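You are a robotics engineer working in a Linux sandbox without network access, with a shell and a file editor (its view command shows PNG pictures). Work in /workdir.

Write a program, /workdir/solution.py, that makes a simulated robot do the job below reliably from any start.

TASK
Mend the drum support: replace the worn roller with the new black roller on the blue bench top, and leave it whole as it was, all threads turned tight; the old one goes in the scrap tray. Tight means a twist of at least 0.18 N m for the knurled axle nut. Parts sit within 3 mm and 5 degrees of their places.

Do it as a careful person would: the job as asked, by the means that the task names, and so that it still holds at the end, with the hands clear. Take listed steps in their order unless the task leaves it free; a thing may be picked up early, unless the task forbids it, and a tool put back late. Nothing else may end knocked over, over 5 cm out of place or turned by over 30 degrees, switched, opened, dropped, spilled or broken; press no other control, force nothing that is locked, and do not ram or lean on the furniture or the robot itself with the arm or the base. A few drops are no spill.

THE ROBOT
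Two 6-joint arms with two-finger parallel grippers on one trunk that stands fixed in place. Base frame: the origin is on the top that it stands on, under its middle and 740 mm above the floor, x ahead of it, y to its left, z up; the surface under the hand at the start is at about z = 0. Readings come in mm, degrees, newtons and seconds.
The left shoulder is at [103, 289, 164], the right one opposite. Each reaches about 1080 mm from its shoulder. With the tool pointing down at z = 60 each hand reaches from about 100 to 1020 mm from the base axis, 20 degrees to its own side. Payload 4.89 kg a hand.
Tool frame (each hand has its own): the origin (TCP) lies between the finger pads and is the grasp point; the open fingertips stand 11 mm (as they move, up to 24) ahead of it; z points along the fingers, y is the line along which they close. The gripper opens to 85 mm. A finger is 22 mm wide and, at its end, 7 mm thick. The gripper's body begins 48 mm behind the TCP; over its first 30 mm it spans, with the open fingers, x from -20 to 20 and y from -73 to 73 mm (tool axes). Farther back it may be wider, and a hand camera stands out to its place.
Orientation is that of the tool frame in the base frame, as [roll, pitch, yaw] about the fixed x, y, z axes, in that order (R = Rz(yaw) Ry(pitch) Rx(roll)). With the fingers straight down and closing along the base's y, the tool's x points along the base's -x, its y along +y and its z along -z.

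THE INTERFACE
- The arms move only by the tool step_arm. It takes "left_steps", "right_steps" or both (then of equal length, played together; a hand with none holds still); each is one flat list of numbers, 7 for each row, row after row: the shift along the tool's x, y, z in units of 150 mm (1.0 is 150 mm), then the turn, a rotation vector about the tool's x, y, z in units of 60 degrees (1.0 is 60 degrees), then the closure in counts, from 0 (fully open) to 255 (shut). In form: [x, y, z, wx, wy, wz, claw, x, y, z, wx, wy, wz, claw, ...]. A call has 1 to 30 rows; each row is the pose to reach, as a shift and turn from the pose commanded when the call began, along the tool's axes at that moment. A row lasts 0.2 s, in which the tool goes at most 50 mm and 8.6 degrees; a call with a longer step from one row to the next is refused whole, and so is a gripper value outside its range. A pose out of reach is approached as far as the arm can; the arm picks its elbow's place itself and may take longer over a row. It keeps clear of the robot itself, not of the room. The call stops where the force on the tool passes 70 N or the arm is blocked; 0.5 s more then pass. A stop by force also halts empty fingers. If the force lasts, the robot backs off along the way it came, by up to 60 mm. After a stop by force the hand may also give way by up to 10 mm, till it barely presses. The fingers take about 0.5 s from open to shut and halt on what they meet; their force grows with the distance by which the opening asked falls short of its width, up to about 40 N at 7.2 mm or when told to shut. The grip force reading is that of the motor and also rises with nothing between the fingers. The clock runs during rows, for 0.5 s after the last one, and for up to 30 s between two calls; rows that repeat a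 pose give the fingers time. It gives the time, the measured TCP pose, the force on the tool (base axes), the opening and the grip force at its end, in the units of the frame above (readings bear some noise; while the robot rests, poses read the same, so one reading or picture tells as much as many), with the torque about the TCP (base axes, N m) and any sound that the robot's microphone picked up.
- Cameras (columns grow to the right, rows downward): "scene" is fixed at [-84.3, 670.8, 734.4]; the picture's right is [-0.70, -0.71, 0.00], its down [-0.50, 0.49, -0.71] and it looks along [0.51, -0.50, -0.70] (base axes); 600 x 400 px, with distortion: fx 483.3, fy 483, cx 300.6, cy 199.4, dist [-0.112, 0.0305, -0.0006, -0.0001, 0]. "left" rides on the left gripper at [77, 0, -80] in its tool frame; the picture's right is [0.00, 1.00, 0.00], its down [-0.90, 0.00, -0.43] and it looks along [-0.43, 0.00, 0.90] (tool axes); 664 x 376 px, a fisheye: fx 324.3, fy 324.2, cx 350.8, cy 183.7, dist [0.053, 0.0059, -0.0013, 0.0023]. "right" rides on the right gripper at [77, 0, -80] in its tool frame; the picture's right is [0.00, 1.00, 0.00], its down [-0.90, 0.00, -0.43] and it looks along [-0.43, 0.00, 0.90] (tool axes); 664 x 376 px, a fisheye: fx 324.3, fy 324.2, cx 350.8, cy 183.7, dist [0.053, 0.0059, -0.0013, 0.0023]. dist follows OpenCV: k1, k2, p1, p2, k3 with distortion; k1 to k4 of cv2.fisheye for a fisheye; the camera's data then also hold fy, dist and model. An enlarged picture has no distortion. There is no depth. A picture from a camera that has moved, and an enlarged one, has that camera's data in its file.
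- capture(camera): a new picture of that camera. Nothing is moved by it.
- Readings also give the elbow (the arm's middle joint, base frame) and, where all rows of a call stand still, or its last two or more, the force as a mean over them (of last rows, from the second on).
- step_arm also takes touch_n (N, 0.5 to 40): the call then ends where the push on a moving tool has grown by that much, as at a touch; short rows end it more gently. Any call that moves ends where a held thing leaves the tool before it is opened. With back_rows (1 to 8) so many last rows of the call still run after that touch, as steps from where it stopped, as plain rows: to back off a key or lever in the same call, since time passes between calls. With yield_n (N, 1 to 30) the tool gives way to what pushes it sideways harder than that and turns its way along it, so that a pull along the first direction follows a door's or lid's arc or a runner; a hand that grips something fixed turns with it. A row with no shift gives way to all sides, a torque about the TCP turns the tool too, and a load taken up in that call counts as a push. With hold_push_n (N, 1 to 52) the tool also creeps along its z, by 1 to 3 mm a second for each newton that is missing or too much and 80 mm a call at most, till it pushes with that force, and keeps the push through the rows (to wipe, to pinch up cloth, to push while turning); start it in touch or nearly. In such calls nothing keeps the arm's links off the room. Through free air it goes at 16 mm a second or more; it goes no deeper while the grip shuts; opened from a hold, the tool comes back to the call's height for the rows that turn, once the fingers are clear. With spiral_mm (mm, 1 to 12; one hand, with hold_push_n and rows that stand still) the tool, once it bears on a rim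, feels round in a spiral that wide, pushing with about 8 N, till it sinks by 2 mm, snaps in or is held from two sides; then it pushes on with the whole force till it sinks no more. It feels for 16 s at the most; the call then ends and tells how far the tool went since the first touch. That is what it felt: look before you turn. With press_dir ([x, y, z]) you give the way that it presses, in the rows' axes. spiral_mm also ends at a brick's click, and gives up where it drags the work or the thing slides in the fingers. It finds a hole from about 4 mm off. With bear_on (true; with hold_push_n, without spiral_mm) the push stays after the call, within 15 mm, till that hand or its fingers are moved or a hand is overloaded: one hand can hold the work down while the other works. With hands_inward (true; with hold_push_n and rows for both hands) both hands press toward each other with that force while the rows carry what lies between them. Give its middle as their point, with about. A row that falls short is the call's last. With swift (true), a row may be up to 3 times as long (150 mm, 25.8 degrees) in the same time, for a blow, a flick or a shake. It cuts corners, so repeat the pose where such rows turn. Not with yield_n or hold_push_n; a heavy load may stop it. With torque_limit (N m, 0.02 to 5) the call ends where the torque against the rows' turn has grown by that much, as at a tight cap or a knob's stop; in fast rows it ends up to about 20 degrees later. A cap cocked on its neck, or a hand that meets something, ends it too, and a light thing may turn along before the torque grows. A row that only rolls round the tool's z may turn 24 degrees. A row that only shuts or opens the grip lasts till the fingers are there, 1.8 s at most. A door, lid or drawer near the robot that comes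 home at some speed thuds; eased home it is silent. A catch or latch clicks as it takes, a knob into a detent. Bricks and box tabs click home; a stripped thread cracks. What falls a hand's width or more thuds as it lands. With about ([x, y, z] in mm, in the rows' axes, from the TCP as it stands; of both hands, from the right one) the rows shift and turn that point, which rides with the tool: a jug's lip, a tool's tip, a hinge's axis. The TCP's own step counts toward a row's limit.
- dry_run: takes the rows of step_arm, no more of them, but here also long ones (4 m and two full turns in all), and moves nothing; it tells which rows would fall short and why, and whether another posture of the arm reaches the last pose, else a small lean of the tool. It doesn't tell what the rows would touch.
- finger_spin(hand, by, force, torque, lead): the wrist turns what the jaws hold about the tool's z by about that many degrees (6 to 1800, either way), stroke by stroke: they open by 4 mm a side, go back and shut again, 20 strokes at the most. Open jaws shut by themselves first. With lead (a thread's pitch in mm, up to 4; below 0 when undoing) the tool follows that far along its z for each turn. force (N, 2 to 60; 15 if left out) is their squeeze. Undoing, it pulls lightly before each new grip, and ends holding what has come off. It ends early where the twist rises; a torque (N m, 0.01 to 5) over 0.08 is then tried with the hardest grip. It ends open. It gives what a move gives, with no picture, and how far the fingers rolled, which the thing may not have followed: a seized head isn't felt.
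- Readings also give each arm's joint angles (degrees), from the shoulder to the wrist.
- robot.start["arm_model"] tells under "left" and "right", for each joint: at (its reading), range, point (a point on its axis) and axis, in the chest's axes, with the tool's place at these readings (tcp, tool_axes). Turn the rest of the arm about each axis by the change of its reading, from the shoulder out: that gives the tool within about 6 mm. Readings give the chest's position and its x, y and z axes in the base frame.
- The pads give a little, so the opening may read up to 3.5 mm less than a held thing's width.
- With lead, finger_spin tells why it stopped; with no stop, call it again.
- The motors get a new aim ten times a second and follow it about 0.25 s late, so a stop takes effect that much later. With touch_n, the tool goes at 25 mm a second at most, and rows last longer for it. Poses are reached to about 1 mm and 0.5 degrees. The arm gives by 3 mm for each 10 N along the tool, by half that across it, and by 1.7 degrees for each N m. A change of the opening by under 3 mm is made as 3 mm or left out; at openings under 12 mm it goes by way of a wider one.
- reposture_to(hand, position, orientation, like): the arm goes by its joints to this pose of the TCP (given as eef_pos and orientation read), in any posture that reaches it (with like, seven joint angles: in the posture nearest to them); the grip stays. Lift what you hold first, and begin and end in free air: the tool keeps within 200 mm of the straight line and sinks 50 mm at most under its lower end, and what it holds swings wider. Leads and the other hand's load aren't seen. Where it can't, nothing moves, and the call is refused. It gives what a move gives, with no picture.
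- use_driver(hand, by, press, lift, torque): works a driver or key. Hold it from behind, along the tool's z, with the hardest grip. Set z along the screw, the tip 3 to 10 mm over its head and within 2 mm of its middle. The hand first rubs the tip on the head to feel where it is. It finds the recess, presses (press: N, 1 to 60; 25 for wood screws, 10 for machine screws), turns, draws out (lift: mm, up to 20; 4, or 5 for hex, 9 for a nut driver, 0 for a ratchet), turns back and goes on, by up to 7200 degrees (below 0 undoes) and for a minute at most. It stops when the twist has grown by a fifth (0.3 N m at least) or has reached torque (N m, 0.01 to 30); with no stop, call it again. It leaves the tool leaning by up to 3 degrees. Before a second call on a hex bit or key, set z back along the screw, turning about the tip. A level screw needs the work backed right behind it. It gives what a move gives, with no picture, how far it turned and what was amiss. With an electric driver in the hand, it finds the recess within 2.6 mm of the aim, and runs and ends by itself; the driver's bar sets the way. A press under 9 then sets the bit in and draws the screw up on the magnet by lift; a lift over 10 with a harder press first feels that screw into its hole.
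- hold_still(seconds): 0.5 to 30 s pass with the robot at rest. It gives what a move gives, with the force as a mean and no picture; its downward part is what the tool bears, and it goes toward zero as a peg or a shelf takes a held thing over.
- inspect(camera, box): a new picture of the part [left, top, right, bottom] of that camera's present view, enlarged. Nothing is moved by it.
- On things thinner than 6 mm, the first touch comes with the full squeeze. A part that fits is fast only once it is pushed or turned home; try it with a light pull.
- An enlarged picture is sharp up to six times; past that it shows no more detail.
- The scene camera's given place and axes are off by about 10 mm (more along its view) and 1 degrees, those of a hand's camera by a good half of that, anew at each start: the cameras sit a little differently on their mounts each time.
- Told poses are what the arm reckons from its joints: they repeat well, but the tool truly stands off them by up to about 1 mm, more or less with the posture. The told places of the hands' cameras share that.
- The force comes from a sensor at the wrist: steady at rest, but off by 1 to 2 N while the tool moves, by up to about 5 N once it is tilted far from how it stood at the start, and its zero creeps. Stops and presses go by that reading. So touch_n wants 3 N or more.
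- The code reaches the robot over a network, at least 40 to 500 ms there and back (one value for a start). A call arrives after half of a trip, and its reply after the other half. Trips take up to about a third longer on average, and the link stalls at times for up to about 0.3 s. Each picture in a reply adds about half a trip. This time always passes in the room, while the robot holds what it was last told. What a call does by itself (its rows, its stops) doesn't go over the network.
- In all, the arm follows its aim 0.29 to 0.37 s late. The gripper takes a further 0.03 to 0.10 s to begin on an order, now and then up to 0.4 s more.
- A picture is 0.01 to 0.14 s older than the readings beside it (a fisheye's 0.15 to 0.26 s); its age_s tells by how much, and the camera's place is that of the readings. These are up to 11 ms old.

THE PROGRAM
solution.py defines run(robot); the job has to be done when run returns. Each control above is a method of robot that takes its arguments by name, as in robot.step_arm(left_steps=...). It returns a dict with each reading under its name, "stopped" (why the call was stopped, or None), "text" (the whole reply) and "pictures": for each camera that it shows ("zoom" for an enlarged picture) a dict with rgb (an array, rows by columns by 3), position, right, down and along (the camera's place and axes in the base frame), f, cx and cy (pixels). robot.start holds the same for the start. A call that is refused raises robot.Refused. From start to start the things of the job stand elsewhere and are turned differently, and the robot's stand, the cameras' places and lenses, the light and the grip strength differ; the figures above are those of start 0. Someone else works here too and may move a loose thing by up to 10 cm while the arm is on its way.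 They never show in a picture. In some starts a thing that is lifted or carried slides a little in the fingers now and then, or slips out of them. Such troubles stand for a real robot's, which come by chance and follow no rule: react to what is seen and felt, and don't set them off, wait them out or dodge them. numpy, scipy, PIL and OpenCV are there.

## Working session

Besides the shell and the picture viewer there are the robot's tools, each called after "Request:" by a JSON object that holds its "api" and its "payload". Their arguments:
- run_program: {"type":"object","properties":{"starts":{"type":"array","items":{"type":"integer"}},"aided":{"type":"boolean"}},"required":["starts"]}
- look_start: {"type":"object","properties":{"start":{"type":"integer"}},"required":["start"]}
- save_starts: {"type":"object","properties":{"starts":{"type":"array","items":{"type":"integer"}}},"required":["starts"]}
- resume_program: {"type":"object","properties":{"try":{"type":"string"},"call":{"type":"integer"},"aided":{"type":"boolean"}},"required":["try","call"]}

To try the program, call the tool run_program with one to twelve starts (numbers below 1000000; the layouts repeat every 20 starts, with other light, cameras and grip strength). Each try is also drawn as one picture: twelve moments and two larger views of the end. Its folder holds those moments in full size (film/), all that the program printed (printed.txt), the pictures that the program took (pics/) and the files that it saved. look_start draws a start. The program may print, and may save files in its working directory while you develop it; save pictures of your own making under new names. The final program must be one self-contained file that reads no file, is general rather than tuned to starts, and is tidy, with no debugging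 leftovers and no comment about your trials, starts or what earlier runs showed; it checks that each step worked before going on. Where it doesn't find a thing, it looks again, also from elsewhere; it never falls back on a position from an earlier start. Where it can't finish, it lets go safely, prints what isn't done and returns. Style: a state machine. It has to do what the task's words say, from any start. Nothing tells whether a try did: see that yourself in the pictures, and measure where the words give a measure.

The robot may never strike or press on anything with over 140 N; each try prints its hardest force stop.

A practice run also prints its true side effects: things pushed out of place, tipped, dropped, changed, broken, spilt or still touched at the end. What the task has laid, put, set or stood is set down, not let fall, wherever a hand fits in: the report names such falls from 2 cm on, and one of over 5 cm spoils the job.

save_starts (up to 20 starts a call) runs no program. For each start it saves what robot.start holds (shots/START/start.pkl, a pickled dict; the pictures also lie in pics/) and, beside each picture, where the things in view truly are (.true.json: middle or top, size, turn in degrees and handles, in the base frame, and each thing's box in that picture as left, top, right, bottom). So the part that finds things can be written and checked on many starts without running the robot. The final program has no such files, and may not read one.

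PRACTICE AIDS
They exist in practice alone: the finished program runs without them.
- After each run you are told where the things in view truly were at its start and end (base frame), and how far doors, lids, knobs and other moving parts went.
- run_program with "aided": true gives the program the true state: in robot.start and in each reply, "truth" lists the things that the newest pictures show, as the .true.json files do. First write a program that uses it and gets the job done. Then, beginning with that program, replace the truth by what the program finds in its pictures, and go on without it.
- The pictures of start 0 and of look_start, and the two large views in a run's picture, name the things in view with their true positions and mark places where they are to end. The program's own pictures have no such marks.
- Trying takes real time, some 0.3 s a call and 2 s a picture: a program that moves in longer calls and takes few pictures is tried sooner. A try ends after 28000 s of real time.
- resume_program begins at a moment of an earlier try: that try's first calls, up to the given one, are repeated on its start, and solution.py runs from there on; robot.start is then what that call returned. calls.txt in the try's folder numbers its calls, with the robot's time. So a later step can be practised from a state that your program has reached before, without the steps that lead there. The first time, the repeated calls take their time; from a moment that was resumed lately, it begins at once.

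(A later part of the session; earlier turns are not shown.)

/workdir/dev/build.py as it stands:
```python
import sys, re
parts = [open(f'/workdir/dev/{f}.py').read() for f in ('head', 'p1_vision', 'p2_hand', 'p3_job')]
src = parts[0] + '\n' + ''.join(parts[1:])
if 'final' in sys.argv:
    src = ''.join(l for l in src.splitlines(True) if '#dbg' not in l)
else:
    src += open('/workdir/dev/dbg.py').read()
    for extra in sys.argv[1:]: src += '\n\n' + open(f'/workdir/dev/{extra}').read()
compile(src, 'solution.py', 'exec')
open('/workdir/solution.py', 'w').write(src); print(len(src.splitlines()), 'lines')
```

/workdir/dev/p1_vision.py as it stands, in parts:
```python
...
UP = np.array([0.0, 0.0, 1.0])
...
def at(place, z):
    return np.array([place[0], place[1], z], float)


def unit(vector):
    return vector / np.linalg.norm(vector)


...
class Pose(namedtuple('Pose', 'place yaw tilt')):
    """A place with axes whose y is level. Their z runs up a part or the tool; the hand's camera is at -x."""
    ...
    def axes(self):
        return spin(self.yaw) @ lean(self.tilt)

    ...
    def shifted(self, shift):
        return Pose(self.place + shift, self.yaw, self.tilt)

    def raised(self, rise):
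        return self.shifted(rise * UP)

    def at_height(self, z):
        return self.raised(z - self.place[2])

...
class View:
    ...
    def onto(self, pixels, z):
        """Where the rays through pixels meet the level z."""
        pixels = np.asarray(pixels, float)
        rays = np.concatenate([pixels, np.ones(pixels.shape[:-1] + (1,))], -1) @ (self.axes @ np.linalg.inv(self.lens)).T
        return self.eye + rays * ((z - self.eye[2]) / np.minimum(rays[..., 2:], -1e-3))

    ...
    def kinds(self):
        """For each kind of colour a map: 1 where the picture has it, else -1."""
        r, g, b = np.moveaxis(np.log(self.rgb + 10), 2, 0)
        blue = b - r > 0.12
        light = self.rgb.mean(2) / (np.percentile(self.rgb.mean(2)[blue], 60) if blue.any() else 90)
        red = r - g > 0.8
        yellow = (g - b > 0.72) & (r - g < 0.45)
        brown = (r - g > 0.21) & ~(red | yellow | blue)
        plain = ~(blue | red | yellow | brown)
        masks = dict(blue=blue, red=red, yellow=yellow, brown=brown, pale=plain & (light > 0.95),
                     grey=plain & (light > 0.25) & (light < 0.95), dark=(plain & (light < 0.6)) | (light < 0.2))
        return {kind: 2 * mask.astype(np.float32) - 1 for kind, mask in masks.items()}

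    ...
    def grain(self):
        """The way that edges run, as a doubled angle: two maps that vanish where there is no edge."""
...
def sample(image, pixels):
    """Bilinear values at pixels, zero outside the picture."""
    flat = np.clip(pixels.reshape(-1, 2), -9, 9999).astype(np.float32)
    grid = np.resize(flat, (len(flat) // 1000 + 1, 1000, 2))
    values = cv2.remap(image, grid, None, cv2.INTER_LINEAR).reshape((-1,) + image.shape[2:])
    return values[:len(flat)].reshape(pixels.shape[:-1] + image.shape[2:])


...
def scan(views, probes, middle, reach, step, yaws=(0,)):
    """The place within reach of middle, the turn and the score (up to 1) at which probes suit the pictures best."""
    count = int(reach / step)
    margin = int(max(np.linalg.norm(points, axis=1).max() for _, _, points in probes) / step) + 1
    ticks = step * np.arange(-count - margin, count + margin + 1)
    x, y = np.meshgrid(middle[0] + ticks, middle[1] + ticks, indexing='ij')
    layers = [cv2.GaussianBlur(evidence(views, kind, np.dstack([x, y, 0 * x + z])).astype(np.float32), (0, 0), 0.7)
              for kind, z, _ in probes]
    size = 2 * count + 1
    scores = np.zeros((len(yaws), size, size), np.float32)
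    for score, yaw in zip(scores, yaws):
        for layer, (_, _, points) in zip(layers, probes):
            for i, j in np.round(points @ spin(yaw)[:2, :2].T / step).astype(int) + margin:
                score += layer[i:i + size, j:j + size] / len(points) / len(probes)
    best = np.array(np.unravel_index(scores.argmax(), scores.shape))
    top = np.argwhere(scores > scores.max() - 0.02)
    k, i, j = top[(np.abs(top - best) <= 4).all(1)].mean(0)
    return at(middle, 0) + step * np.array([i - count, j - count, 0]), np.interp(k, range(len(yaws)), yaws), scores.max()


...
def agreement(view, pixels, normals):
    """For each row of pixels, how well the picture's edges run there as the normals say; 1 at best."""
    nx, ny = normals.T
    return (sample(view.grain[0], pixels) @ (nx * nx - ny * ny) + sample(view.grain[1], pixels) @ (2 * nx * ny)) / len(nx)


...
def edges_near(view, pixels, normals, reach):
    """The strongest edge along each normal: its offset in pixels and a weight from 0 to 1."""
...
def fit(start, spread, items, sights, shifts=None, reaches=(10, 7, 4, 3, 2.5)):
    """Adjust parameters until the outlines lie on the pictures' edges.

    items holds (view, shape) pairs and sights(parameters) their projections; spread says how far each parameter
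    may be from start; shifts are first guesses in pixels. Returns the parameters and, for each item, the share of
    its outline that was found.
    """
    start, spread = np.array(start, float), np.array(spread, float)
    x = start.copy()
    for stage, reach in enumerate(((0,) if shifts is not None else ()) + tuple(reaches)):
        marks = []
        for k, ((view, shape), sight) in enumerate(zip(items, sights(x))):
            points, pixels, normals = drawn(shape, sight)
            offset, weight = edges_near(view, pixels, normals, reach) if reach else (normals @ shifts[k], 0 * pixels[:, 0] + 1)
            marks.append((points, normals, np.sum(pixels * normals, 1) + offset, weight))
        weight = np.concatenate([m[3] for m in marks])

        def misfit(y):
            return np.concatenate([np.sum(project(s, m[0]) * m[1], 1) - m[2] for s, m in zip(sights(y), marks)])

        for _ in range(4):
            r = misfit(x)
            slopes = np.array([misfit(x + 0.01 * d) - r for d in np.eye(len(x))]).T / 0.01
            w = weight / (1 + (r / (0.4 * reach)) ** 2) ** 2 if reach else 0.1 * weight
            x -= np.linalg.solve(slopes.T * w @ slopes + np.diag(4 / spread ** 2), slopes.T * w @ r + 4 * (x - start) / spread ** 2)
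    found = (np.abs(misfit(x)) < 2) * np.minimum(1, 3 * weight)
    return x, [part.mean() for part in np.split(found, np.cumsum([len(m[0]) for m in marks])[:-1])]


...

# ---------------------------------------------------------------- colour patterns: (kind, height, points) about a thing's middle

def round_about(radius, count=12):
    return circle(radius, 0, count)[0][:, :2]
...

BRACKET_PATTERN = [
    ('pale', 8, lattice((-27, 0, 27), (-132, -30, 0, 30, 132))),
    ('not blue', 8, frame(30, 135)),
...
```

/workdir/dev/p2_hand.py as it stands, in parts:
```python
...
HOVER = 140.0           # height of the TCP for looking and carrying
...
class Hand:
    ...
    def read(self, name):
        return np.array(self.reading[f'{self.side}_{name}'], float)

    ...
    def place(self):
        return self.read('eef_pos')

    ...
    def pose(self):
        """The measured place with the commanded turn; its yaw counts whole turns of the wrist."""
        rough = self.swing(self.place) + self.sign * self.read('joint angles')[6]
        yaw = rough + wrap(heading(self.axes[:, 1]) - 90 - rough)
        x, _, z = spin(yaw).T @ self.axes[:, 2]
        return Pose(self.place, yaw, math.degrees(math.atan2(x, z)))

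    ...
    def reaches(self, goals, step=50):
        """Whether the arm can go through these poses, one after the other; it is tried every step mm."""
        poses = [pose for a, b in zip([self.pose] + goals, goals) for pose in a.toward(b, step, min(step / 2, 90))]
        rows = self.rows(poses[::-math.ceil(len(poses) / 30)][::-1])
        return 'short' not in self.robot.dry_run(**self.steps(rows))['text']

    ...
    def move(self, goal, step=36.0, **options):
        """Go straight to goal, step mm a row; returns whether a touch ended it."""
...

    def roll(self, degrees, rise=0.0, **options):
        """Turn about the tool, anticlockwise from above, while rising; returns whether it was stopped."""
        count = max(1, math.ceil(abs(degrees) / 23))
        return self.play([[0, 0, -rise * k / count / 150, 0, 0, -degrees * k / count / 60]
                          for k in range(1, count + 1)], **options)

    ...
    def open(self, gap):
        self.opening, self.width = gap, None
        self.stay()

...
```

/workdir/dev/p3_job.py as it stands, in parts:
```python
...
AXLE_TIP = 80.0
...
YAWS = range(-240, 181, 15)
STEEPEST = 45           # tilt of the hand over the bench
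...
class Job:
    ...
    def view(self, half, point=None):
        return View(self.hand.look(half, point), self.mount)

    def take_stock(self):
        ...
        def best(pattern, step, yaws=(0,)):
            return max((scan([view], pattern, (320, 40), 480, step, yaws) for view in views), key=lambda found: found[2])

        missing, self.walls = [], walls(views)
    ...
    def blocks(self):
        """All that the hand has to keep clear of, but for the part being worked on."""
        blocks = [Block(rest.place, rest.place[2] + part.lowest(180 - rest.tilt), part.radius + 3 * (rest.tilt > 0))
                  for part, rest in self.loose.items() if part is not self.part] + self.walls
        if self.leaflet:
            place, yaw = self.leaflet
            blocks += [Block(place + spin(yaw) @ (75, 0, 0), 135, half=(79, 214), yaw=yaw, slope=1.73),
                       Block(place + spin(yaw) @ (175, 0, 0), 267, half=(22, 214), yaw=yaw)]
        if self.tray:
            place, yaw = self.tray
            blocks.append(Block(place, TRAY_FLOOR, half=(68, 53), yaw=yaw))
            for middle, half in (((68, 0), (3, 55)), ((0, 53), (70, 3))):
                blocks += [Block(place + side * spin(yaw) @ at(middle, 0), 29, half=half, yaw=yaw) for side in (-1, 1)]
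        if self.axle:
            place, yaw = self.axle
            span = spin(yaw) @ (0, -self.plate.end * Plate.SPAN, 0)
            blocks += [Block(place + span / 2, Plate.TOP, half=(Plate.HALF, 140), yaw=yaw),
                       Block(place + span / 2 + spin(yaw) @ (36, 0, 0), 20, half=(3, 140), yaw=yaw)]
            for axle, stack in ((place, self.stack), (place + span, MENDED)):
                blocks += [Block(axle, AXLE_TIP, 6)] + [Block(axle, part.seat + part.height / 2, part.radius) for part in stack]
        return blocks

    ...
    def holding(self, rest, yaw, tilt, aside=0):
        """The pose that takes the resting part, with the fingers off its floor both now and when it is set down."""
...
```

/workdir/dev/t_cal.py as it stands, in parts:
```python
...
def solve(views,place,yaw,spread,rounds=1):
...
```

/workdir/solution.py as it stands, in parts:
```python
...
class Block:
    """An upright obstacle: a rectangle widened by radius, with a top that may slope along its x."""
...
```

```bash
cd /workdir/dev; sed -n 421,900p p3_job.py
```

```text
        if len(views) < 3:
            raise Trouble('the axle is out of reach')
        items = [(view, shape) for shape in (CAP, self.plate) for view in views]

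        def sights(x):
            return [view.sight(at(x[6:8], CAP.seat * (shape is CAP)), spin(x[8]), x[:6]) for view, shape in items]

        start, spread = [*self.mount, *place[:2], yaw], (6, 6, 12, 0.7, 0.7, 0.7, 15, 15, 2)
        caps = [scan([view], SEATED_CAP_PATTERN, place, 45, 1)[0] for view in views]
        shifts = [view.pixel(at(cap, 84)) - view.pixel(at(place, 84)) for view, cap in zip(views, caps)]
        x, _ = fit(start, spread, items[:len(views)], sights, shifts, ())
        for _ in range(2):
            shifts = [best_shift(view, shape, sight, 30 if shape is CAP else 60)
                      for (view, shape), sight in zip(items, sights(x))]
            x, shares = fit(x, spread, items, sights, shifts)
        dbg('calibrated', x, np.array(shares))  #dbg
        if np.median(shares) < 0.5 or min(shares) < 0.25:
            raise Trouble('the views of the axle do not agree')
        self.mount = x[:6]
        self.take_stock()
        self.axle, self.calibrated = Spot(at(x[6:8], 0), x[8]), True
        return self.choose

    def choose(self):
        """Settle what is next."""
        top = self.stack[-1] if self.stack else None
        wanted = MENDED[len(self.stack):][:1] if self.scrapped else [WORN]
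        if self.last_seen is not None:
            return self.search
        if self.hand.width:
            if self.part not in wanted or not self.grip.plain:
                return self.park
            return self.scrap if self.part is WORN else self.put_on
        rest = self.loose.get(self.part)
        if rest and (rest.tilt or rest.place[2] > self.part.height / 2):
            return self.pick_up
        if self.stack != MENDED[:len(self.stack)]:
            self.part = top
            return self.unscrew if top is NUT else self.take_off
        if top in (NUT, CAP) and top not in self.fastened:
            self.part = top
            return self.screw_on if top is NUT else self.press_home
        if not wanted:
            return self.finish
        self.part = wanted[0]
        return self.pick_up

    # ------------------------------------------------------------ states: taking apart

    def take_off(self):
        self.take_on_axle()
        return self.lift_off

    def unscrew(self):
        """Turn the nut up its thread till a light pull lifts it."""
        hand = self.hand
        self.take_on_axle(-1)
        for _ in range(12):
            hand.roll(STROKE, PITCH * STROKE / 360)
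            if hand.place[2] - NUT.depth > NUT.seat + PITCH * (THREAD_TURNS - 0.5):
                held = hand.pose
                hand.move(held.raised(5), 1, touch_n=3)
                if hand.place[2] > held.place[2] + 3:
                    return self.lift_off
                hand.move(held)
            self.regrip(-1)
        raise Trouble('it does not come off the thread')

    def lift_off(self):
        """Draw the gripped part off the axle."""
        hand = self.hand
        hand.move(hand.pose.raised(8), 1.5, touch_n=20)
        if hand.move(hand.pose.at_height(HOVER), touch_n=5):
            raise Trouble('it sticks on the axle')
        self.stack.pop()
        return self.scrap if self.part is WORN else self.park

    def park(self):
        """Set the held part on a free spot, upright if the grip allows, else so that it can be turned from there."""
        part, slant = self.part, self.grip.slant
        for spot in itertools.islice(self.free_spots(), 30):
            middle = at(spot, part.lowest(slant))
            yaws = YAWS
            if slant:
                next_grasps = [self.holding(Pose(middle, yaw, slant), yaw, math.copysign(STEEPEST, slant)) for yaw in YAWS]
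                yaws = [pose.yaw for pose in self.in_reach(next_grasps, 8)]
            pose = self.hover_for([self.carrying(middle, yaw, slant) for yaw in yaws], 3)
            if pose:
                if self.set_down(pose) and abs(self.grip.pitch) < 40 and not self.visits['put_on', part]:
                    self.loose[part] = part.resting(spot)
                else:
                    self.last_seen = spot
                return self.choose
        raise Trouble('there is no free spot for it')

    def scrap(self):
        """Stand the worn roller in the tray."""
        pose = self.hover_for([self.carrying(at(self.tray.place, TRAY_FLOOR + WORN.lowest(slant)), yaw, slant)
                               for yaw in YAWS for slant in (0, -12, 12, -22, 22)], 60)
        if not pose:
            raise Trouble('the tray is out of reach')
        place, yaw, score = scan([self.view(WIDE)], TRAY_SIDES_PATTERN, self.tray.place, 130, 2, np.arange(-90, 90, 3))
        dbg('tray', place, yaw, score)  #dbg
        if score < 0.45 or apart(place, self.tray.place) > 15:
            raise Trouble('the tray is not where it was')
        self.set_down(pose)
        self.find_standing(WORN.resting(self.tray.place, TRAY_FLOOR))
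        self.part, self.scrapped = None, True
        return self.choose

    # ------------------------------------------------------------ states: putting together

    def pick_up(self):
        """Take the part from where it rests."""
        part, hand, rest = self.part, self.hand, self.loose[self.part]
        hand.opening = part.opening
        pose = next(filter(None, map(self.hover_for, self.grasps(rest))), None)
        if not pose and part is WORN and apart(rest.place, self.tray.place) < 55:
            del self.loose[part]
            self.part, self.scrapped = None, True
            return self.choose
        if not pose:
            return self.drag
        if not rest.tilt:
            self.loose[part] = self.find_standing(rest)
        shift = self.loose[part].place - rest.place
        if np.linalg.norm(shift) > 8:
            return self.pick_up
        self.take(pose.shifted(shift), self.loose[part])
        del self.loose[part]
        hand.move(hand.pose.at_height(HOVER), 20)
        return self.choose

    def drag(self):
        """Draw a part that the fingers cannot get round toward more room, under their shut tips."""
        part, hand, rest = self.part, self.hand, self.loose[self.part]
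        hand.opening = 0.0
        over = rest.place + (part.lowest(180 - rest.tilt) + fingertip(0)) * UP
        pose = self.hover_for([Pose(over + spin(yaw) @ (aside, 0, 0), yaw, 0) for yaw in YAWS for aside in (0, -8, 8)])
        if not pose:
            raise Trouble('it is out of reach')
        floor, ends = rest.place[2] - part.lowest(rest.tilt), circle(22, rest.place[2], 12, rest.place)[0]
        room = np.min([block.beside(ends) for block in self.blocks() if block.top > floor + 2], 0)
        if hand.move(pose.raised(-5), 6, touch_n=3):
            hand.move(hand.pose.shifted(ends[room.argmax()] - rest.place), 3, touch_n=10)
        hand.move(hand.pose.at_height(HOVER), 25)
        self.last_seen = at(self.loose.pop(part).place, 0)
        return self.choose

    def put_on(self):
        """Bring the held part down over the axle till it rests."""
        part, hand = self.part, self.hand
        grip = self.find_grip(self.over_axle())
        self.grip = grip or self.grip
        if not grip or not grip.plain:
            return self.park
        yaw, attempt = hand.pose.yaw, self.visits['put_on', part]
        aim = self.axle.place + (attempt > 3) * spin(90 * attempt + yaw) @ (1.2, 0, 0)
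        seated = self.carrying(at(aim, part.seat + {NUT: PITCH * THREAD_TURNS, CAP: 3}.get(part, 0)), yaw)
        self.lower(self.carrying(at(aim, AXLE_TIP + part.height / 2 + 3), yaw))
        goal = seated.raised(-6)
        for push in (4, 6, 8, 8):
            before = hand.place[2]
            touched = hand.move(goal, 2, touch_n=push)
            left = hand.place[2] - seated.place[2]
            dbg('put on', touched, hand.place - seated.place)  #dbg
            if not touched or left < 2.5 or (push > 6 and before - hand.place[2] < 1):
                break
            goal = Pose(at(hand.place + 0.15 * hand.read('ft_force'), goal.place[2]), goal.yaw, goal.tilt)
        if touched and left < (2.5 if part is CAP else 8):
            self.stack.append(part)
            return self.press_home if part is CAP else self.let_go
        print(f'{part.name}: it did not go down on the axle.')
        if hand.move(hand.pose.at_height(HOVER), touch_n=6):
            self.stack.append(part)
            raise Trouble('it sticks on the axle')
        return self.put_on if attempt % 2 else self.park

    def screw_on(self):
        """Run the nut down its thread and turn it tight."""
        hand = self.hand
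        self.take_on_axle(1)
        for _ in range(10):
            if hand.roll(-STROKE, -PITCH * STROKE / 360, torque_limit=0.1) and self.tighten():
                self.fastened.add(NUT)
                return self.let_go
            self.regrip(1)
        print(f'{NUT.name}: it does not come tight.')
        hand.open(NUT.opening)
        return self.unscrew

    def tighten(self):
        """Turn on in small steps; returns whether the twist rose to tight."""
        hand = self.hand
        if hand.pose.yaw - hand.swing(hand.place) < 60 - hand.WRIST_RANGE:
            self.regrip(1)
        for _ in range(14):
            hand.roll(-4)
            if hand.read('wrist_torque')[2] > TIGHT:
                return True
        return False

    def press_home(self):
        """Push the cap down, harder each time, till it snaps on or will go no farther."""
        hand = self.hand
        if not hand.width:
            self.take_on_axle()
        bottom = self.carrying(at(self.axle.place, CAP.seat), 0).place[2] - 10
        for push in (10, 17, 25):
            hand.move(hand.pose.at_height(bottom), 1, touch_n=push)
            dbg('press', push, hand.place[2] - bottom - 10)  #dbg
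            if 'snap' in hand.reading['text']:
                break
        self.fastened.add(CAP)
        return self.let_go

    def let_go(self):
        """Leave the part on the axle."""
        hand = self.hand
        hand.open(self.part.opening)
        hand.move(hand.pose.at_height(HOVER), 25)
        hand.roll(self.axle.yaw - hand.pose.yaw)
        return self.check

    def check(self):
        """See that the part sits at its place on the axle; if not, it has to come off again."""
        part = self.part
        if part is NUT and NUT not in self.fastened:
            return self.choose
        height = self.find_on_axle()
        if height is not None and abs(height - part.seat) < 2:
            return self.choose
        print(f'{part.name}: it does not sit at its place.')
        self.fastened.discard(part)
        return self.unscrew if part is NUT else self.take_off

    # ------------------------------------------------------------ states: trouble and the end

    def recover(self):
        """Get the hand free, note whether the part is now missing, and look over the bench again."""
        hand, part = self.hand, self.part
        if part in self.stack or not hand.width:
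            hand.open(max(hand.gap, part.opening if part else 0))
        if part and not hand.width and part not in self.stack and self.last_seen is None:
            self.last_seen = at(self.loose.pop(part, hand).place, 0)
        if hand.place[2] < HOVER:
            hand.move(hand.pose.at_height(HOVER), touch_n=10)
        return self.survey

    def search(self):
        """Follow up one lead after the other till the missing part is found."""
        tried = []
        for place in self.leads():
            if all(apart(place, old) > 22 for old in tried):
                tried.append(place)
                if apart(place, self.axle.place) < 30 and self.find_on_axle() is not None:
                    self.stack.append(self.part)
                    self.last_seen = None
                    return self.check
                rest = self.examine(place)
                if rest:
                    self.loose[self.part], self.last_seen = rest, None
                    return self.choose
        raise GiveUp(f'could not find the {self.part.name}')

    def give_up(self, reason):
        """Set down what is held, get clear and say what is not done."""
        hand = self.hand
        for step in (lambda: hand.width and self.part not in self.stack and self.park(),
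                     lambda: hand.width and hand.move(hand.pose.at_height(10), 2, touch_n=3),
                     lambda: hand.open(min(hand.gap + 14, 85)),
                     lambda: hand.move(hand.pose.at_height(max(hand.place[2], HOVER)), touch_n=10)):
            with contextlib.suppress(*self.troubles):
                step()
        mounted = self.stack if self.scrapped else []
        undone = [f'the {part.name} is not fitted' for part in MENDED
                  if part not in mounted or part in {NUT, CAP} - self.fastened]
        undone += ['the worn roller is not in the scrap tray'] * (not self.scrapped)
        print(f'Gave up: {reason}. Not done: {", ".join(undone) or "the last check"}.')

    def finish(self):
        self.hand.move(self.hand.pose.at_height(250))
        print('The drum support is mended.')


def run(robot):
    Job(robot).run()
```

```bash
cd /workdir; ls runs | tail -30; cat dev/dbg.py; cat dev/drill.py; cat dev/rec.sh dev/log.sh; for r in runs/022_start*; do echo == $r; tail -5 $r/printed.txt | cut -c1-200; done
```

```text
019_start62
019_start63
019_start65
019_start66
020_start41
020_start44
020_start47
020_start83
020_start84
020_start86
020_start88
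020_start89
020_start90
020_start91
020_start95
020_start97
021_start60
021_start61
021_start62
021_start68
021_start70
021_start74
021_start78
021_start79
022_start61
022_start62
022_start68
022_start69
022_start71
022_start78


np.set_printoptions(precision=2, suppress=True, linewidth=200)
def dbg(*a):
    print('   ', *[round(float(v), 2) if isinstance(v, (float, np.floating)) else v for v in a])
def dbg_call(h, rows, options):
    r = h.reading
    extra = ' | '.join(l for l in r['text'].split('\n') if not l.startswith(('left_', 'right_', 'head pan', 'chest', 'time', 'left joints', 'right joints', 'stopped')))
    st = (r['stopped'] or '').replace('the force on the tool changed by as much as was asked', 'TOUCH').replace("; the commanded pose now lies on the row's line, as far along as the tool got", '')
    print('        . t%.1f n%d %s p%s o%s F%s T%s g%.1f j%.0f %s %s' % (r['time'], len(rows), options or '', h.place, h.read('orientation'), h.read('ft_force'), h.read('wrist_torque'), h.gap, h.read('joint angles')[6], st[:200], extra[:400]))
_look = Hand.look
class _Spy:
    def __init__(s, r): s.r = r; s.Refused = r.Refused; s.start = r.start; s.seen = {}
    def __getattr__(s, k): return getattr(s.r, k)
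    def dry_run(s, **k):
        r = s.r.dry_run(**k)
        if 'short' in r['text']: print('        ? ' + r['text'][10:150])
        return r
    def inspect(s, **k):
        r = s.r.inspect(**k)
        out = []
        _truth.clear(); _truth['things'] = r.get('truth', [])
        for t in r.get('truth', []):
            if t['name'] == 'drum scrap': continue
            d = '%s %s y%d t%d' % (t['name'], [round(v, 1) for v in t.get('centre', t.get('top'))], t['yaw'], t.get('tilt') or 0)
            if d not in s.seen: out.append(d)
            s.seen[d] = 1
        print('        # picture', '; '.join(out))
        return r
_run = run
def run(robot): _run(_Spy(robot))
import sys as _sys
_run2 = run
def run(robot):
    keep = _sys.stdout; _sys.stdout = open('log.txt', 'w', buffering=1)
    try: _run2(robot)
    finally:
        _sys.stdout.close(); _sys.stdout = keep
        print(''.join(l for l in open('log.txt') if not l.startswith(' '))[-600:])
import pickle as _pickle
_kept = []
_truth = {}
def dbg_keep(job, views, place, floors):
    _kept.append(dict(part=job.part.name, place=place, floors=floors.astype('f4'), mount=job.mount, pictures=_pictures[-len(views):], truth=dict(_truth), time=job.hand.reading['time']))
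    _pickle.dump(_kept, open('kept.pkl', 'wb'))
_pictures = []
def _look2(self, half, point=None):
    p = _look(self, half, point)
    _pictures.append(dict({k: v for k, v in p.items() if k != 'rgb'}, index=len(_pictures)))
    _pickle.dump(_pictures, open('pictures.pkl', 'wb'))
    return p
Hand.look = _look2
# practice only: lets carried parts fall, tumbling, to exercise the recovery
_play = Hand.play
_drill = dict(left=4, busy=False, rng=None, last=-99)
def _play2(self, rows, **options):
    before = self.pose
    r = _play(self, rows, **options)
    d = _drill
    d['rng'] = d['rng'] or np.random.default_rng(int(abs(self.robot.start['left_eef_pos'][0] * 1000)) + SEED)
    rng = d['rng']
    if self.width and not d['busy'] and d['left'] and self.place[2] > 130 and abs(self.pose.tilt) < 10 and self.reading['time'] > d['last'] + 20 and rng.random() < (0.5 if self.width < 20 else 0.22):
        d['busy'] = True; d['left'] -= 1
        here = self.pose
        k = rng.random()
        drop = Pose(at(here.place + k * (before.place - here.place) + rng.normal(0, 10, 3), 145), here.yaw, rng.choice([0, 25, 40, 55]))
        dbg('!! drill drop', self.width, *drop)
        try:
            if self.reaches([drop]):
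                self.move(drop)
            self.open(self.gap + 20); self.opening = 0; self.move(Pose(self.place, here.yaw, 0))
        finally:
            d['busy'] = False; d['last'] = self.reading['time']
        raise Trouble('(drill) it was let fall')
    return r
Hand.play = _play2
SEED = 0
#!/bin/bash
# rec.sh run [width]: the recovery's story
grep -v "^        [.?] " /workdir/runs/$1/log.txt | grep -E "^[a-zA-Z]|!!|located|patches|== (search|pick_up|park|put_on|scrap|finish)|# picture .|set down|== drag" | sed -E 's/^ *//; s/  */ /g; s/\[ /[/g; s/Pose\(place=array\(//; s/np.float64//g; s/([0-9]\.[0-9])[0-9]+/\1/g; s/# picture/#/; s/\.0\b//g; s/(black roller|keeper ring|knurled axle nut|fluff cap) \[[-0-9]+, [-0-9]+, (29|48|60|79)\] y-(90|89|91) t0;? ?//g; s/(leaflet|scrap tray|drum support bracket) [^;]*;? ?//g' | grep -v "^# *$" | uniq | cut -c1-${2:-150}
#!/bin/bash
# log.sh run from to : the calls between two robot times
awk -v a=$2 -v b=$3 '/^        \. t/{t=substr($2,2)+0} t>=a && t<=b' /workdir/runs/$1/log.txt | sed 's/^ *//; s/  */ /g; s/\[ /[/g' | cut -c1-${4:-260}
== runs/022_start61
knurled nut: (drill) it was let fall.
fluff cap: (drill) it was let fall.
fluff cap: (drill) it was let fall.
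The drum support is mended.

== runs/022_start62
fluff cap: the arm was held up on its way.
fluff cap: the arm was held up on its way.
fluff cap: the arm was held up on its way.
Gave up: no headway in the step "recover". Not done: the new roller is not fitted, the keeper ring is not fitted, the knurled nut is not fitted, the fluff cap is not fitted, the worn roller is not in 

== runs/022_start68
knurled nut: it does not show on the axle.
keeper ring: (drill) it was let fall.
fluff cap: (drill) it was let fall.
The drum support is mended.

== runs/022_start69
fluff cap: (drill) it was let fall.
fluff cap: (drill) it was let fall.
Gave up: could not find the fluff cap. Not done: the new roller is not fitted, the keeper ring is not fitted, the knurled nut is not fitted, the fluff cap is not fitted, the worn roller is not in the 

== runs/022_start71
worn roller: (drill) it was let fall.
worn roller: it does not show on the axle.
knurled nut: the fingers did not find it.
The drum support is mended.

== runs/022_start78
keeper ring: it slipped out of the fingers.
keeper ring: (drill) it was let fall.
keeper ring: it slipped out of the fingers.
The drum support is mended.
```

```bash
cd /workdir; grep -n -B12 -A6 -m1 "held up" runs/022_start62/log.txt | cut -c1-330; grep -l "== drag" runs/02*/log.txt; grep -A14 -m2 "== drag" runs/022_start78/log.txt runs/022_start69/log.txt runs/022_start62/log.txt runs/022_start61/log.txt| cut -c1-260 | head -60
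```

```text
430-        . t559.0 n4  p[113.1 -26.  139.5] o[179.8  -0.3 150.3] F[0.  0.3 0.2] T[-0.04  0.01  0.  ] g85.3 j36  
431-        # picture 
432-    located Pose(place=array([62.72,  7.45,  9.95]), yaw=-92.72101106973018, tilt=179.1910024363709) 0.84
433-    == choose fluff cap 559.0
434-    == pick_up fluff cap 559.0
435-        ? would fall short: row 1, 2 (row 1: the arm would meet the robot's body; short by 96.0 mm and 39.0 degrees; no clear posture reaches the last
436-        . t565.8 n11  p[ 78.    6.9 140.7] o[ 179.8  -45.2 -179.3] F[ 1.9  0.  -1.3] T[ 0.09  0.32 -0.02] g32.3 j39  
437-    hover for [78.26  7.45 26.53] 0 45
438-        . t571.3 n4 {'touch_n': 5} p[77.9  8.2 34.1] o[ 179.8  -45.2 -179.3] F[ 2.6  0.7 -0.7] T[0.03 0.34 0.06] g32.3 j39  
439-        . t572.9 n2 {'touch_n': 5} p[78.4  7.2 26.4] o[ 179.8  -45.2 -179.3] F[ 1.6  0.1 -0.5] T[0.09 0.23 0.01] g32.3 j39  
440-        . t574.3 n1  p[78.4  7.2 26.4] o[ 179.8  -45.2 -179.3] F[ 1.7  0.3 -0.6] T[0.07 0.23 0.03] g17.7 j39  
441-        . t575.5 n7  p[78.4  7.5 37. ] o[ 179.8  -45.1 -179.3] F[ 2.8  0.1 -1.4] T[ 0.07  0.42 -0.02] g17.7 j39  left hand out of reach, approached as far as the arm can: row 1 (row 1: the arm would meet the robot's body; short by 8.0 mm and 0.0 degrees)
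442:fluff cap: the arm was held up on its way.
443-    == recover fluff cap 575.5
444-        . t576.7 n4 {'touch_n': 10} p[78.4  7.5 37. ] o[ 179.8  -45.2 -179.3] F[ 2.4  0.2 -1.2] T[ 0.07  0.36 -0.01] g17.7 j39  left hand out of reach, approached as far as the arm can: row 1 (row 1: the arm would meet the robot's body; short by 34.0 mm and 0.0 degrees)
445-fluff cap: the arm was held up on its way.
446-    == recover fluff cap 576.7
447-        . t577.9 n4 {'touch_n': 10} p[78.4  7.5 37. ] o[ 179.8  -45.2 -179.3] F[ 2.4  0.4 -1.3] T[0.04 0.37 0.01] g17.7 j39  left hand out of reach, approached as far as the arm can: row 1 (row 1: the arm would meet the robot's body; short by 34.0 mm and 0.0 degrees)
448-fluff cap: the arm was held up on its way.
runs/021_start62/log.txt
runs/022_start62/log.txt
runs/022_start62/log.txt:    == drag fluff cap 112.2
runs/022_start62/log.txt-        . t118.6 n5  p[381.4 -68.  140.7] o[-179.9    0.  -134.8] F[ 0.7 -0.8  0.2] T[ 0.1   0.09 -0.01] g0.0 j89  
runs/022_start62/log.txt-    hover for [382.13 -67.61  50.05] 45 0
runs/022_start62/log.txt-        . t123.6 n17 {'touch_n': 3} p[382.1 -67.5  49.6] o[-179.9    0.  -134.8] F[-0.4 -0.7  1.4] T[ 0.12 -0.03  0.01] g0.0 j88 stopped in row 17 (left hand): TOUCH 
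runs/022_start62/log.txt-        . t126.4 n9 {'touch_n': 10} p[366.8 -51.8  49.3] o[-179.9    0.  -134.8] F[ 1.1 -0.9 -0.1] T[0.14 0.15 0.  ] g0.0 j88  
runs/022_start62/log.txt-        . t128.4 n5  p[366.6 -51.9 140.4] o[-179.9    0.  -134.8] F[ 0.  -0.2 -0.3] T[0.02 0.   0.  ] g0.0 j88  
runs/022_start62/log.txt-    == choose fluff cap 128.4
runs/022_start62/log.txt-    == search fluff cap 128.4
runs/022_start62/log.txt-        . t131.6 n9  p[436.4 -72.8 329.3] o[ 180.   -11.7 -179.8] F[ 0.1 -0.3 -0.3] T[ 0.07  0.04 -0.03] g0.0 j37  
runs/022_start62/log.txt-        # picture fluff cap [376.0, -75.0, 17.0] y-15 t90
runs/022_start62/log.txt-    patches 376,-76 376,-76 376,-76 376,-76 376,-76 376,-76 375,-76 376,-76
runs/022_start62/log.txt-        . t135.6 n7  p[375.6 -76.5 140.1] o[-179.9   -0.1 -179.8] F[ 0.7 -0.9 -0.3] T[0.13 0.1  0.01] g85.3 j45  
runs/022_start62/log.txt-    hover for [375.64 -75.65 140.  ] 0 0
runs/022_start62/log.txt-        # picture 
runs/022_start62/log.txt-        . t140.2 n11  p[375.4 -75.2 140.1] o[-179.8   -0.1  105.5] F[ 1.2 -0.5  0.1] T[0.08 0.16 0.  ] g85.3 j-30  
--
runs/022_start62/log.txt:    == drag fluff cap 146.5
runs/022_start62/log.txt-        . t153.0 n5  p[381.8 -69.1 140. ] o[-179.9   -0.1 -134.5] F[ 0.4 -0.3  0. ] T[0.04 0.06 0.02] g0.0 j89  
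runs/022_start62/log.txt-    hover for [381.82 -69.01  50.38] 45 0
runs/022_start62/log.txt-        . t158.0 n17 {'touch_n': 3} p[381.5 -68.8  49.6] o[-180.    -0.1 -134.5] F[ 0.2 -1.5  1.1] T[0.22 0.05 0.01] g0.0 j89 stopped in row 17 (left hand): TOUCH 
runs/022_start62/log.txt-        . t160.8 n9 {'touch_n': 10} p[365.8 -53.2  49. ] o[-179.9   -0.1 -134.5] F[0.6 0.  0.4] T[0.01 0.08 0.01] g0.0 j89  
runs/022_start62/log.txt-        . t162.8 n5  p[365.6 -53.3 140.5] o[-179.9   -0.1 -134.5] F[ 0.9 -0.5  0. ] T[ 0.07  0.14 -0.01] g0.0 j89  
runs/022_start62/log.txt-    == choose fluff cap 162.8
runs/022_start62/log.txt-    == search fluff cap 162.8
runs/022_start62/log.txt-        . t166.0 n9  p[436.8 -73.6 329.7] o[-179.9  -12.1 -179.7] F[ 1.3 -0.3 -0.9] T[ 0.07  0.2  -0.03] g0.0 j37  
runs/022_start62/log.txt-        # picture fluff cap [371.0, -74.0, 17.0] y-19 t90
runs/022_start62/log.txt-    patches 370,-75 370,-74 370,-74 370,-74 370,-75 370,-75 370,-75 370,-75
runs/022_start62/log.txt-        . t170.0 n7  p[369.7 -75.  140.1] o[-179.9    0.1 -179.7] F[ 0.3 -1.1 -0.1] T[0.17 0.04 0.01] g85.3 j45  
runs/022_start62/log.txt-    hover for [370.34 -74.55 140.  ] 0 0
runs/022_start62/log.txt-        # picture 
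runs/022_start62/log.txt-        . t174.4 n11  p[371.2 -75.2 140.5] o[-179.8    0.1  105.5] F[-0.3 -0.1  0. ] T[ 0.02 -0.07  0.  ] g85.3 j-30  
```

```bash
cd /workdir/dev; cp p1_vision.py old/p1_v22.py; cp p2_hand.py old/p2_v22.py; cp p3_job.py old/p3_v22.py
python - <<'E'
import re
s = open('p3_job.py').read()
def rep(a, b):
    global s
    assert s.count(a) == 1, (a, s.count(a))
    s = s.replace(a, b)
rep("""        if hand.move(pose.raised(-5), 6, touch_n=3):
            hand.move(hand.pose.shifted(ends[room.argmax()] - rest.place), 3, touch_n=10)
""", """        if hand.move(pose.raised(-5), 6, touch_n=3):
            hand.move(hand.pose.raised(-1.8))
            hand.move(hand.pose.shifted(ends[room.argmax()] - rest.place), 3, touch_n=10)
""")
rep("""        if hand.place[2] < HOVER:
            hand.move(hand.pose.at_height(HOVER), touch_n=10)
        return self.survey
""", """        hand.get_clear()
        return self.survey
""")
rep("""                     lambda: hand.move(hand.pose.at_height(max(hand.place[2], HOVER)), touch_n=10)):
""", """                     hand.get_clear):
""")
open('p3_job.py', 'w').write(s)
s = open('p2_hand.py').read()
rep("""    def roll(self, degrees""", """    def get_clear(self):
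        \"\"\"Feel the way up to hovering height: straight if the arm can, else along the tool or away from the trunk.\"\"\"
        here = self.pose
        if here.place[2] < HOVER - 2:
            ways = [UP, here.axes[:, 2]] + [UP + out * unit(at(here.place, 0)) for out in (0.5, 1.5)]
            goals = [here.shifted(way * (HOVER - here.place[2]) / max(way[2], 0.5)) for way in ways]
            self.move(next((goal for goal in goals if self.reaches([goal], 20)), goals[0]), touch_n=10)

    def roll(self, degrees""")
open('p2_hand.py', 'w').write(s)
E
python build.py final; awk 'length>120{print FILENAME": "FNR": "length}' /workdir/solution.py; python -m pyflakes /workdir/solution.py 2>&1 | head; python - <<'E'
import ast,re,collections
src=open('/workdir/solution.py').read()
t=ast.parse(src)
names=set()
for n in ast.walk(t):
    if isinstance(n,(ast.FunctionDef,ast.ClassDef)): names.add(n.name)
    if isinstance(n,ast.Name) and isinstance(n.ctx,ast.Store): names.add(n.id)
    if isinstance(n,ast.Attribute) and isinstance(n.ctx,ast.Store): names.add(n.attr)
    if isinstance(n,ast.arg): names.add(n.arg)
words=collections.Counter(re.findall(r'\w+',src))
print([n for n in names if words[n]<2])
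# unused locals
for f in ast.walk(t):
    if isinstance(f,ast.FunctionDef):
        st={n.id for n in ast.walk(f) if isinstance(n,ast.Name) and isinstance(n.ctx,ast.Store)}|{a.arg for a in f.args.args}
        ld={n.id for n in ast.walk(f) if isinstance(n,ast.Name) and isinstance(n.ctx,ast.Load)}
        u=st-ld-{'_','self'}
        if u: print(f.name,u)
for k in 'blue red yellow brown pale grey dark'.split(): print(k, len(re.findall("'(not )?%s'"%k,src)))
E
```

```text
1330 lines
/workdir/solution.py: 221: 121
/workdir/solution.py: 300: 121
/workdir/solution.py: 315: 122
/workdir/solution.py: 364: 127
/workdir/solution.py: 375: 132
/workdir/solution.py: 412: 129
/workdir/solution.py: 720: 121
/workdir/solution.py: 859: 128
/workdir/solution.py: 1131: 123
python3.13: No module named pyflakes
['stage']
scan {'score'}
fit {'stage'}
blue 9
red 5
yellow 2
brown 1
pale 4
grey 0
dark 2
```

```bash
cd /workdir/dev; python - <<'E'
def edit(f, pairs):
    s = open(f).read()
    for a, b in pairs:
        assert s.count(a) == 1, (a, s.count(a))
        s = s.replace(a, b)
    open(f, 'w').write(s)
edit('p1_vision.py', [
("""        rays = np.concatenate([pixels, np.ones(pixels.shape[:-1] + (1,))], -1) @ (self.axes @ np.linalg.inv(self.lens)).T
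""", """        rays = np.insert(pixels, 2, 1, axis=-1) @ (self.axes @ np.linalg.inv(self.lens)).T
"""),
("""        masks = dict(blue=blue, red=red, yellow=yellow, brown=brown, pale=plain & (light > 0.95),
                     grey=plain & (light > 0.25) & (light < 0.95), dark=(plain & (light < 0.6)) | (light < 0.2))
""", """        masks = dict(blue=blue, red=red, yellow=yellow, brown=brown, pale=plain & (light > 0.95),
                     dark=(plain & (light < 0.6)) | (light < 0.2))
"""),
("""    return at(middle, 0) + step * np.array([i - count, j - count, 0]), np.interp(k, range(len(yaws)), yaws), scores.max()
""", """    place = at(middle, 0) + step * np.array([i - count, j - count, 0])
    return place, np.interp(k, range(len(yaws)), yaws), scores.max()
"""),
("""    return (sample(view.grain[0], pixels) @ (nx * nx - ny * ny) + sample(view.grain[1], pixels) @ (2 * nx * ny)) / len(nx)
""", """    cosine, sine = (sample(grain, pixels) for grain in view.grain)
    return (cosine @ (nx * nx - ny * ny) + sine @ (2 * nx * ny)) / len(nx)
"""),
("""    for stage, reach in enumerate(((0,) if shifts is not None else ()) + tuple(reaches)):
""", """    for reach in reaches if shifts is None else (0, *reaches):
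"""),
("""            offset, weight = edges_near(view, pixels, normals, reach) if reach else (normals @ shifts[k], 0 * pixels[:, 0] + 1)
""", """            if reach:
                offset, weight = edges_near(view, pixels, normals, reach)
            else:
                offset, weight = normals @ shifts[k], np.ones(len(pixels))
"""),
("""            x -= np.linalg.solve(slopes.T * w @ slopes + np.diag(4 / spread ** 2), slopes.T * w @ r + 4 * (x - start) / spread ** 2)
""", """            x -= np.linalg.solve(slopes.T * w @ slopes + np.diag(prior), slopes.T * w @ r + prior * (x - start))
"""),
("""    start, spread = np.array(start, float), np.array(spread, float)
""", """    start, prior = np.array(start, float), 4 / np.array(spread, float) ** 2
"""),
("""# ---------------------------------------------------------------- colour patterns: (kind, height, points) about a thing's middle

""", """# ---------------------------------------------------------------- colour patterns

"""),
("""BRACKET_PATTERN = [
""", """# Each lists (kind of colour, height, points about the thing's middle).
BRACKET_PATTERN = [
"""),
])
edit('p3_job.py', [
("""            return max((scan([view], pattern, (320, 40), 480, step, yaws) for view in views), key=lambda found: found[2])
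""", """            scans = [scan([view], pattern, (320, 40), 480, step, yaws) for view in views]
            return max(scans, key=lambda found: found[2])
"""),
("""                blocks += [Block(axle, AXLE_TIP, 6)] + [Block(axle, part.seat + part.height / 2, part.radius) for part in stack]
""", """                blocks.append(Block(axle, AXLE_TIP, 6))
                blocks += [Block(axle, part.seat + part.height / 2, part.radius) for part in stack]
"""),
("""                next_grasps = [self.holding(Pose(middle, yaw, slant), yaw, math.copysign(STEEPEST, slant)) for yaw in YAWS]
""", """                tilt = math.copysign(STEEPEST, slant)
                next_grasps = [self.holding(Pose(middle, yaw, slant), yaw, tilt) for yaw in YAWS]
"""),
])
E
python build.py final; awk 'length>120{print FILENAME": "FNR": "length}' /workdir/solution.py; grep -n -i "dbg\|truth\|open(\|start [0-9]\|trial" /workdir/solution.py; cp /workdir/solution.py /workdir/dev/old/final_a.py
```

```text
1339 lines
625:    def open(self, gap):
1012:        hand.open(NUT.opening)
1025:        hand.open(self.part.opening)
1243:        hand.open(NUT.opening)
1273:        hand.open(self.part.opening)
1296:            hand.open(max(hand.gap, part.opening if part else 0))
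1323:                     lambda: hand.open(min(hand.gap + 14, 85)),
```

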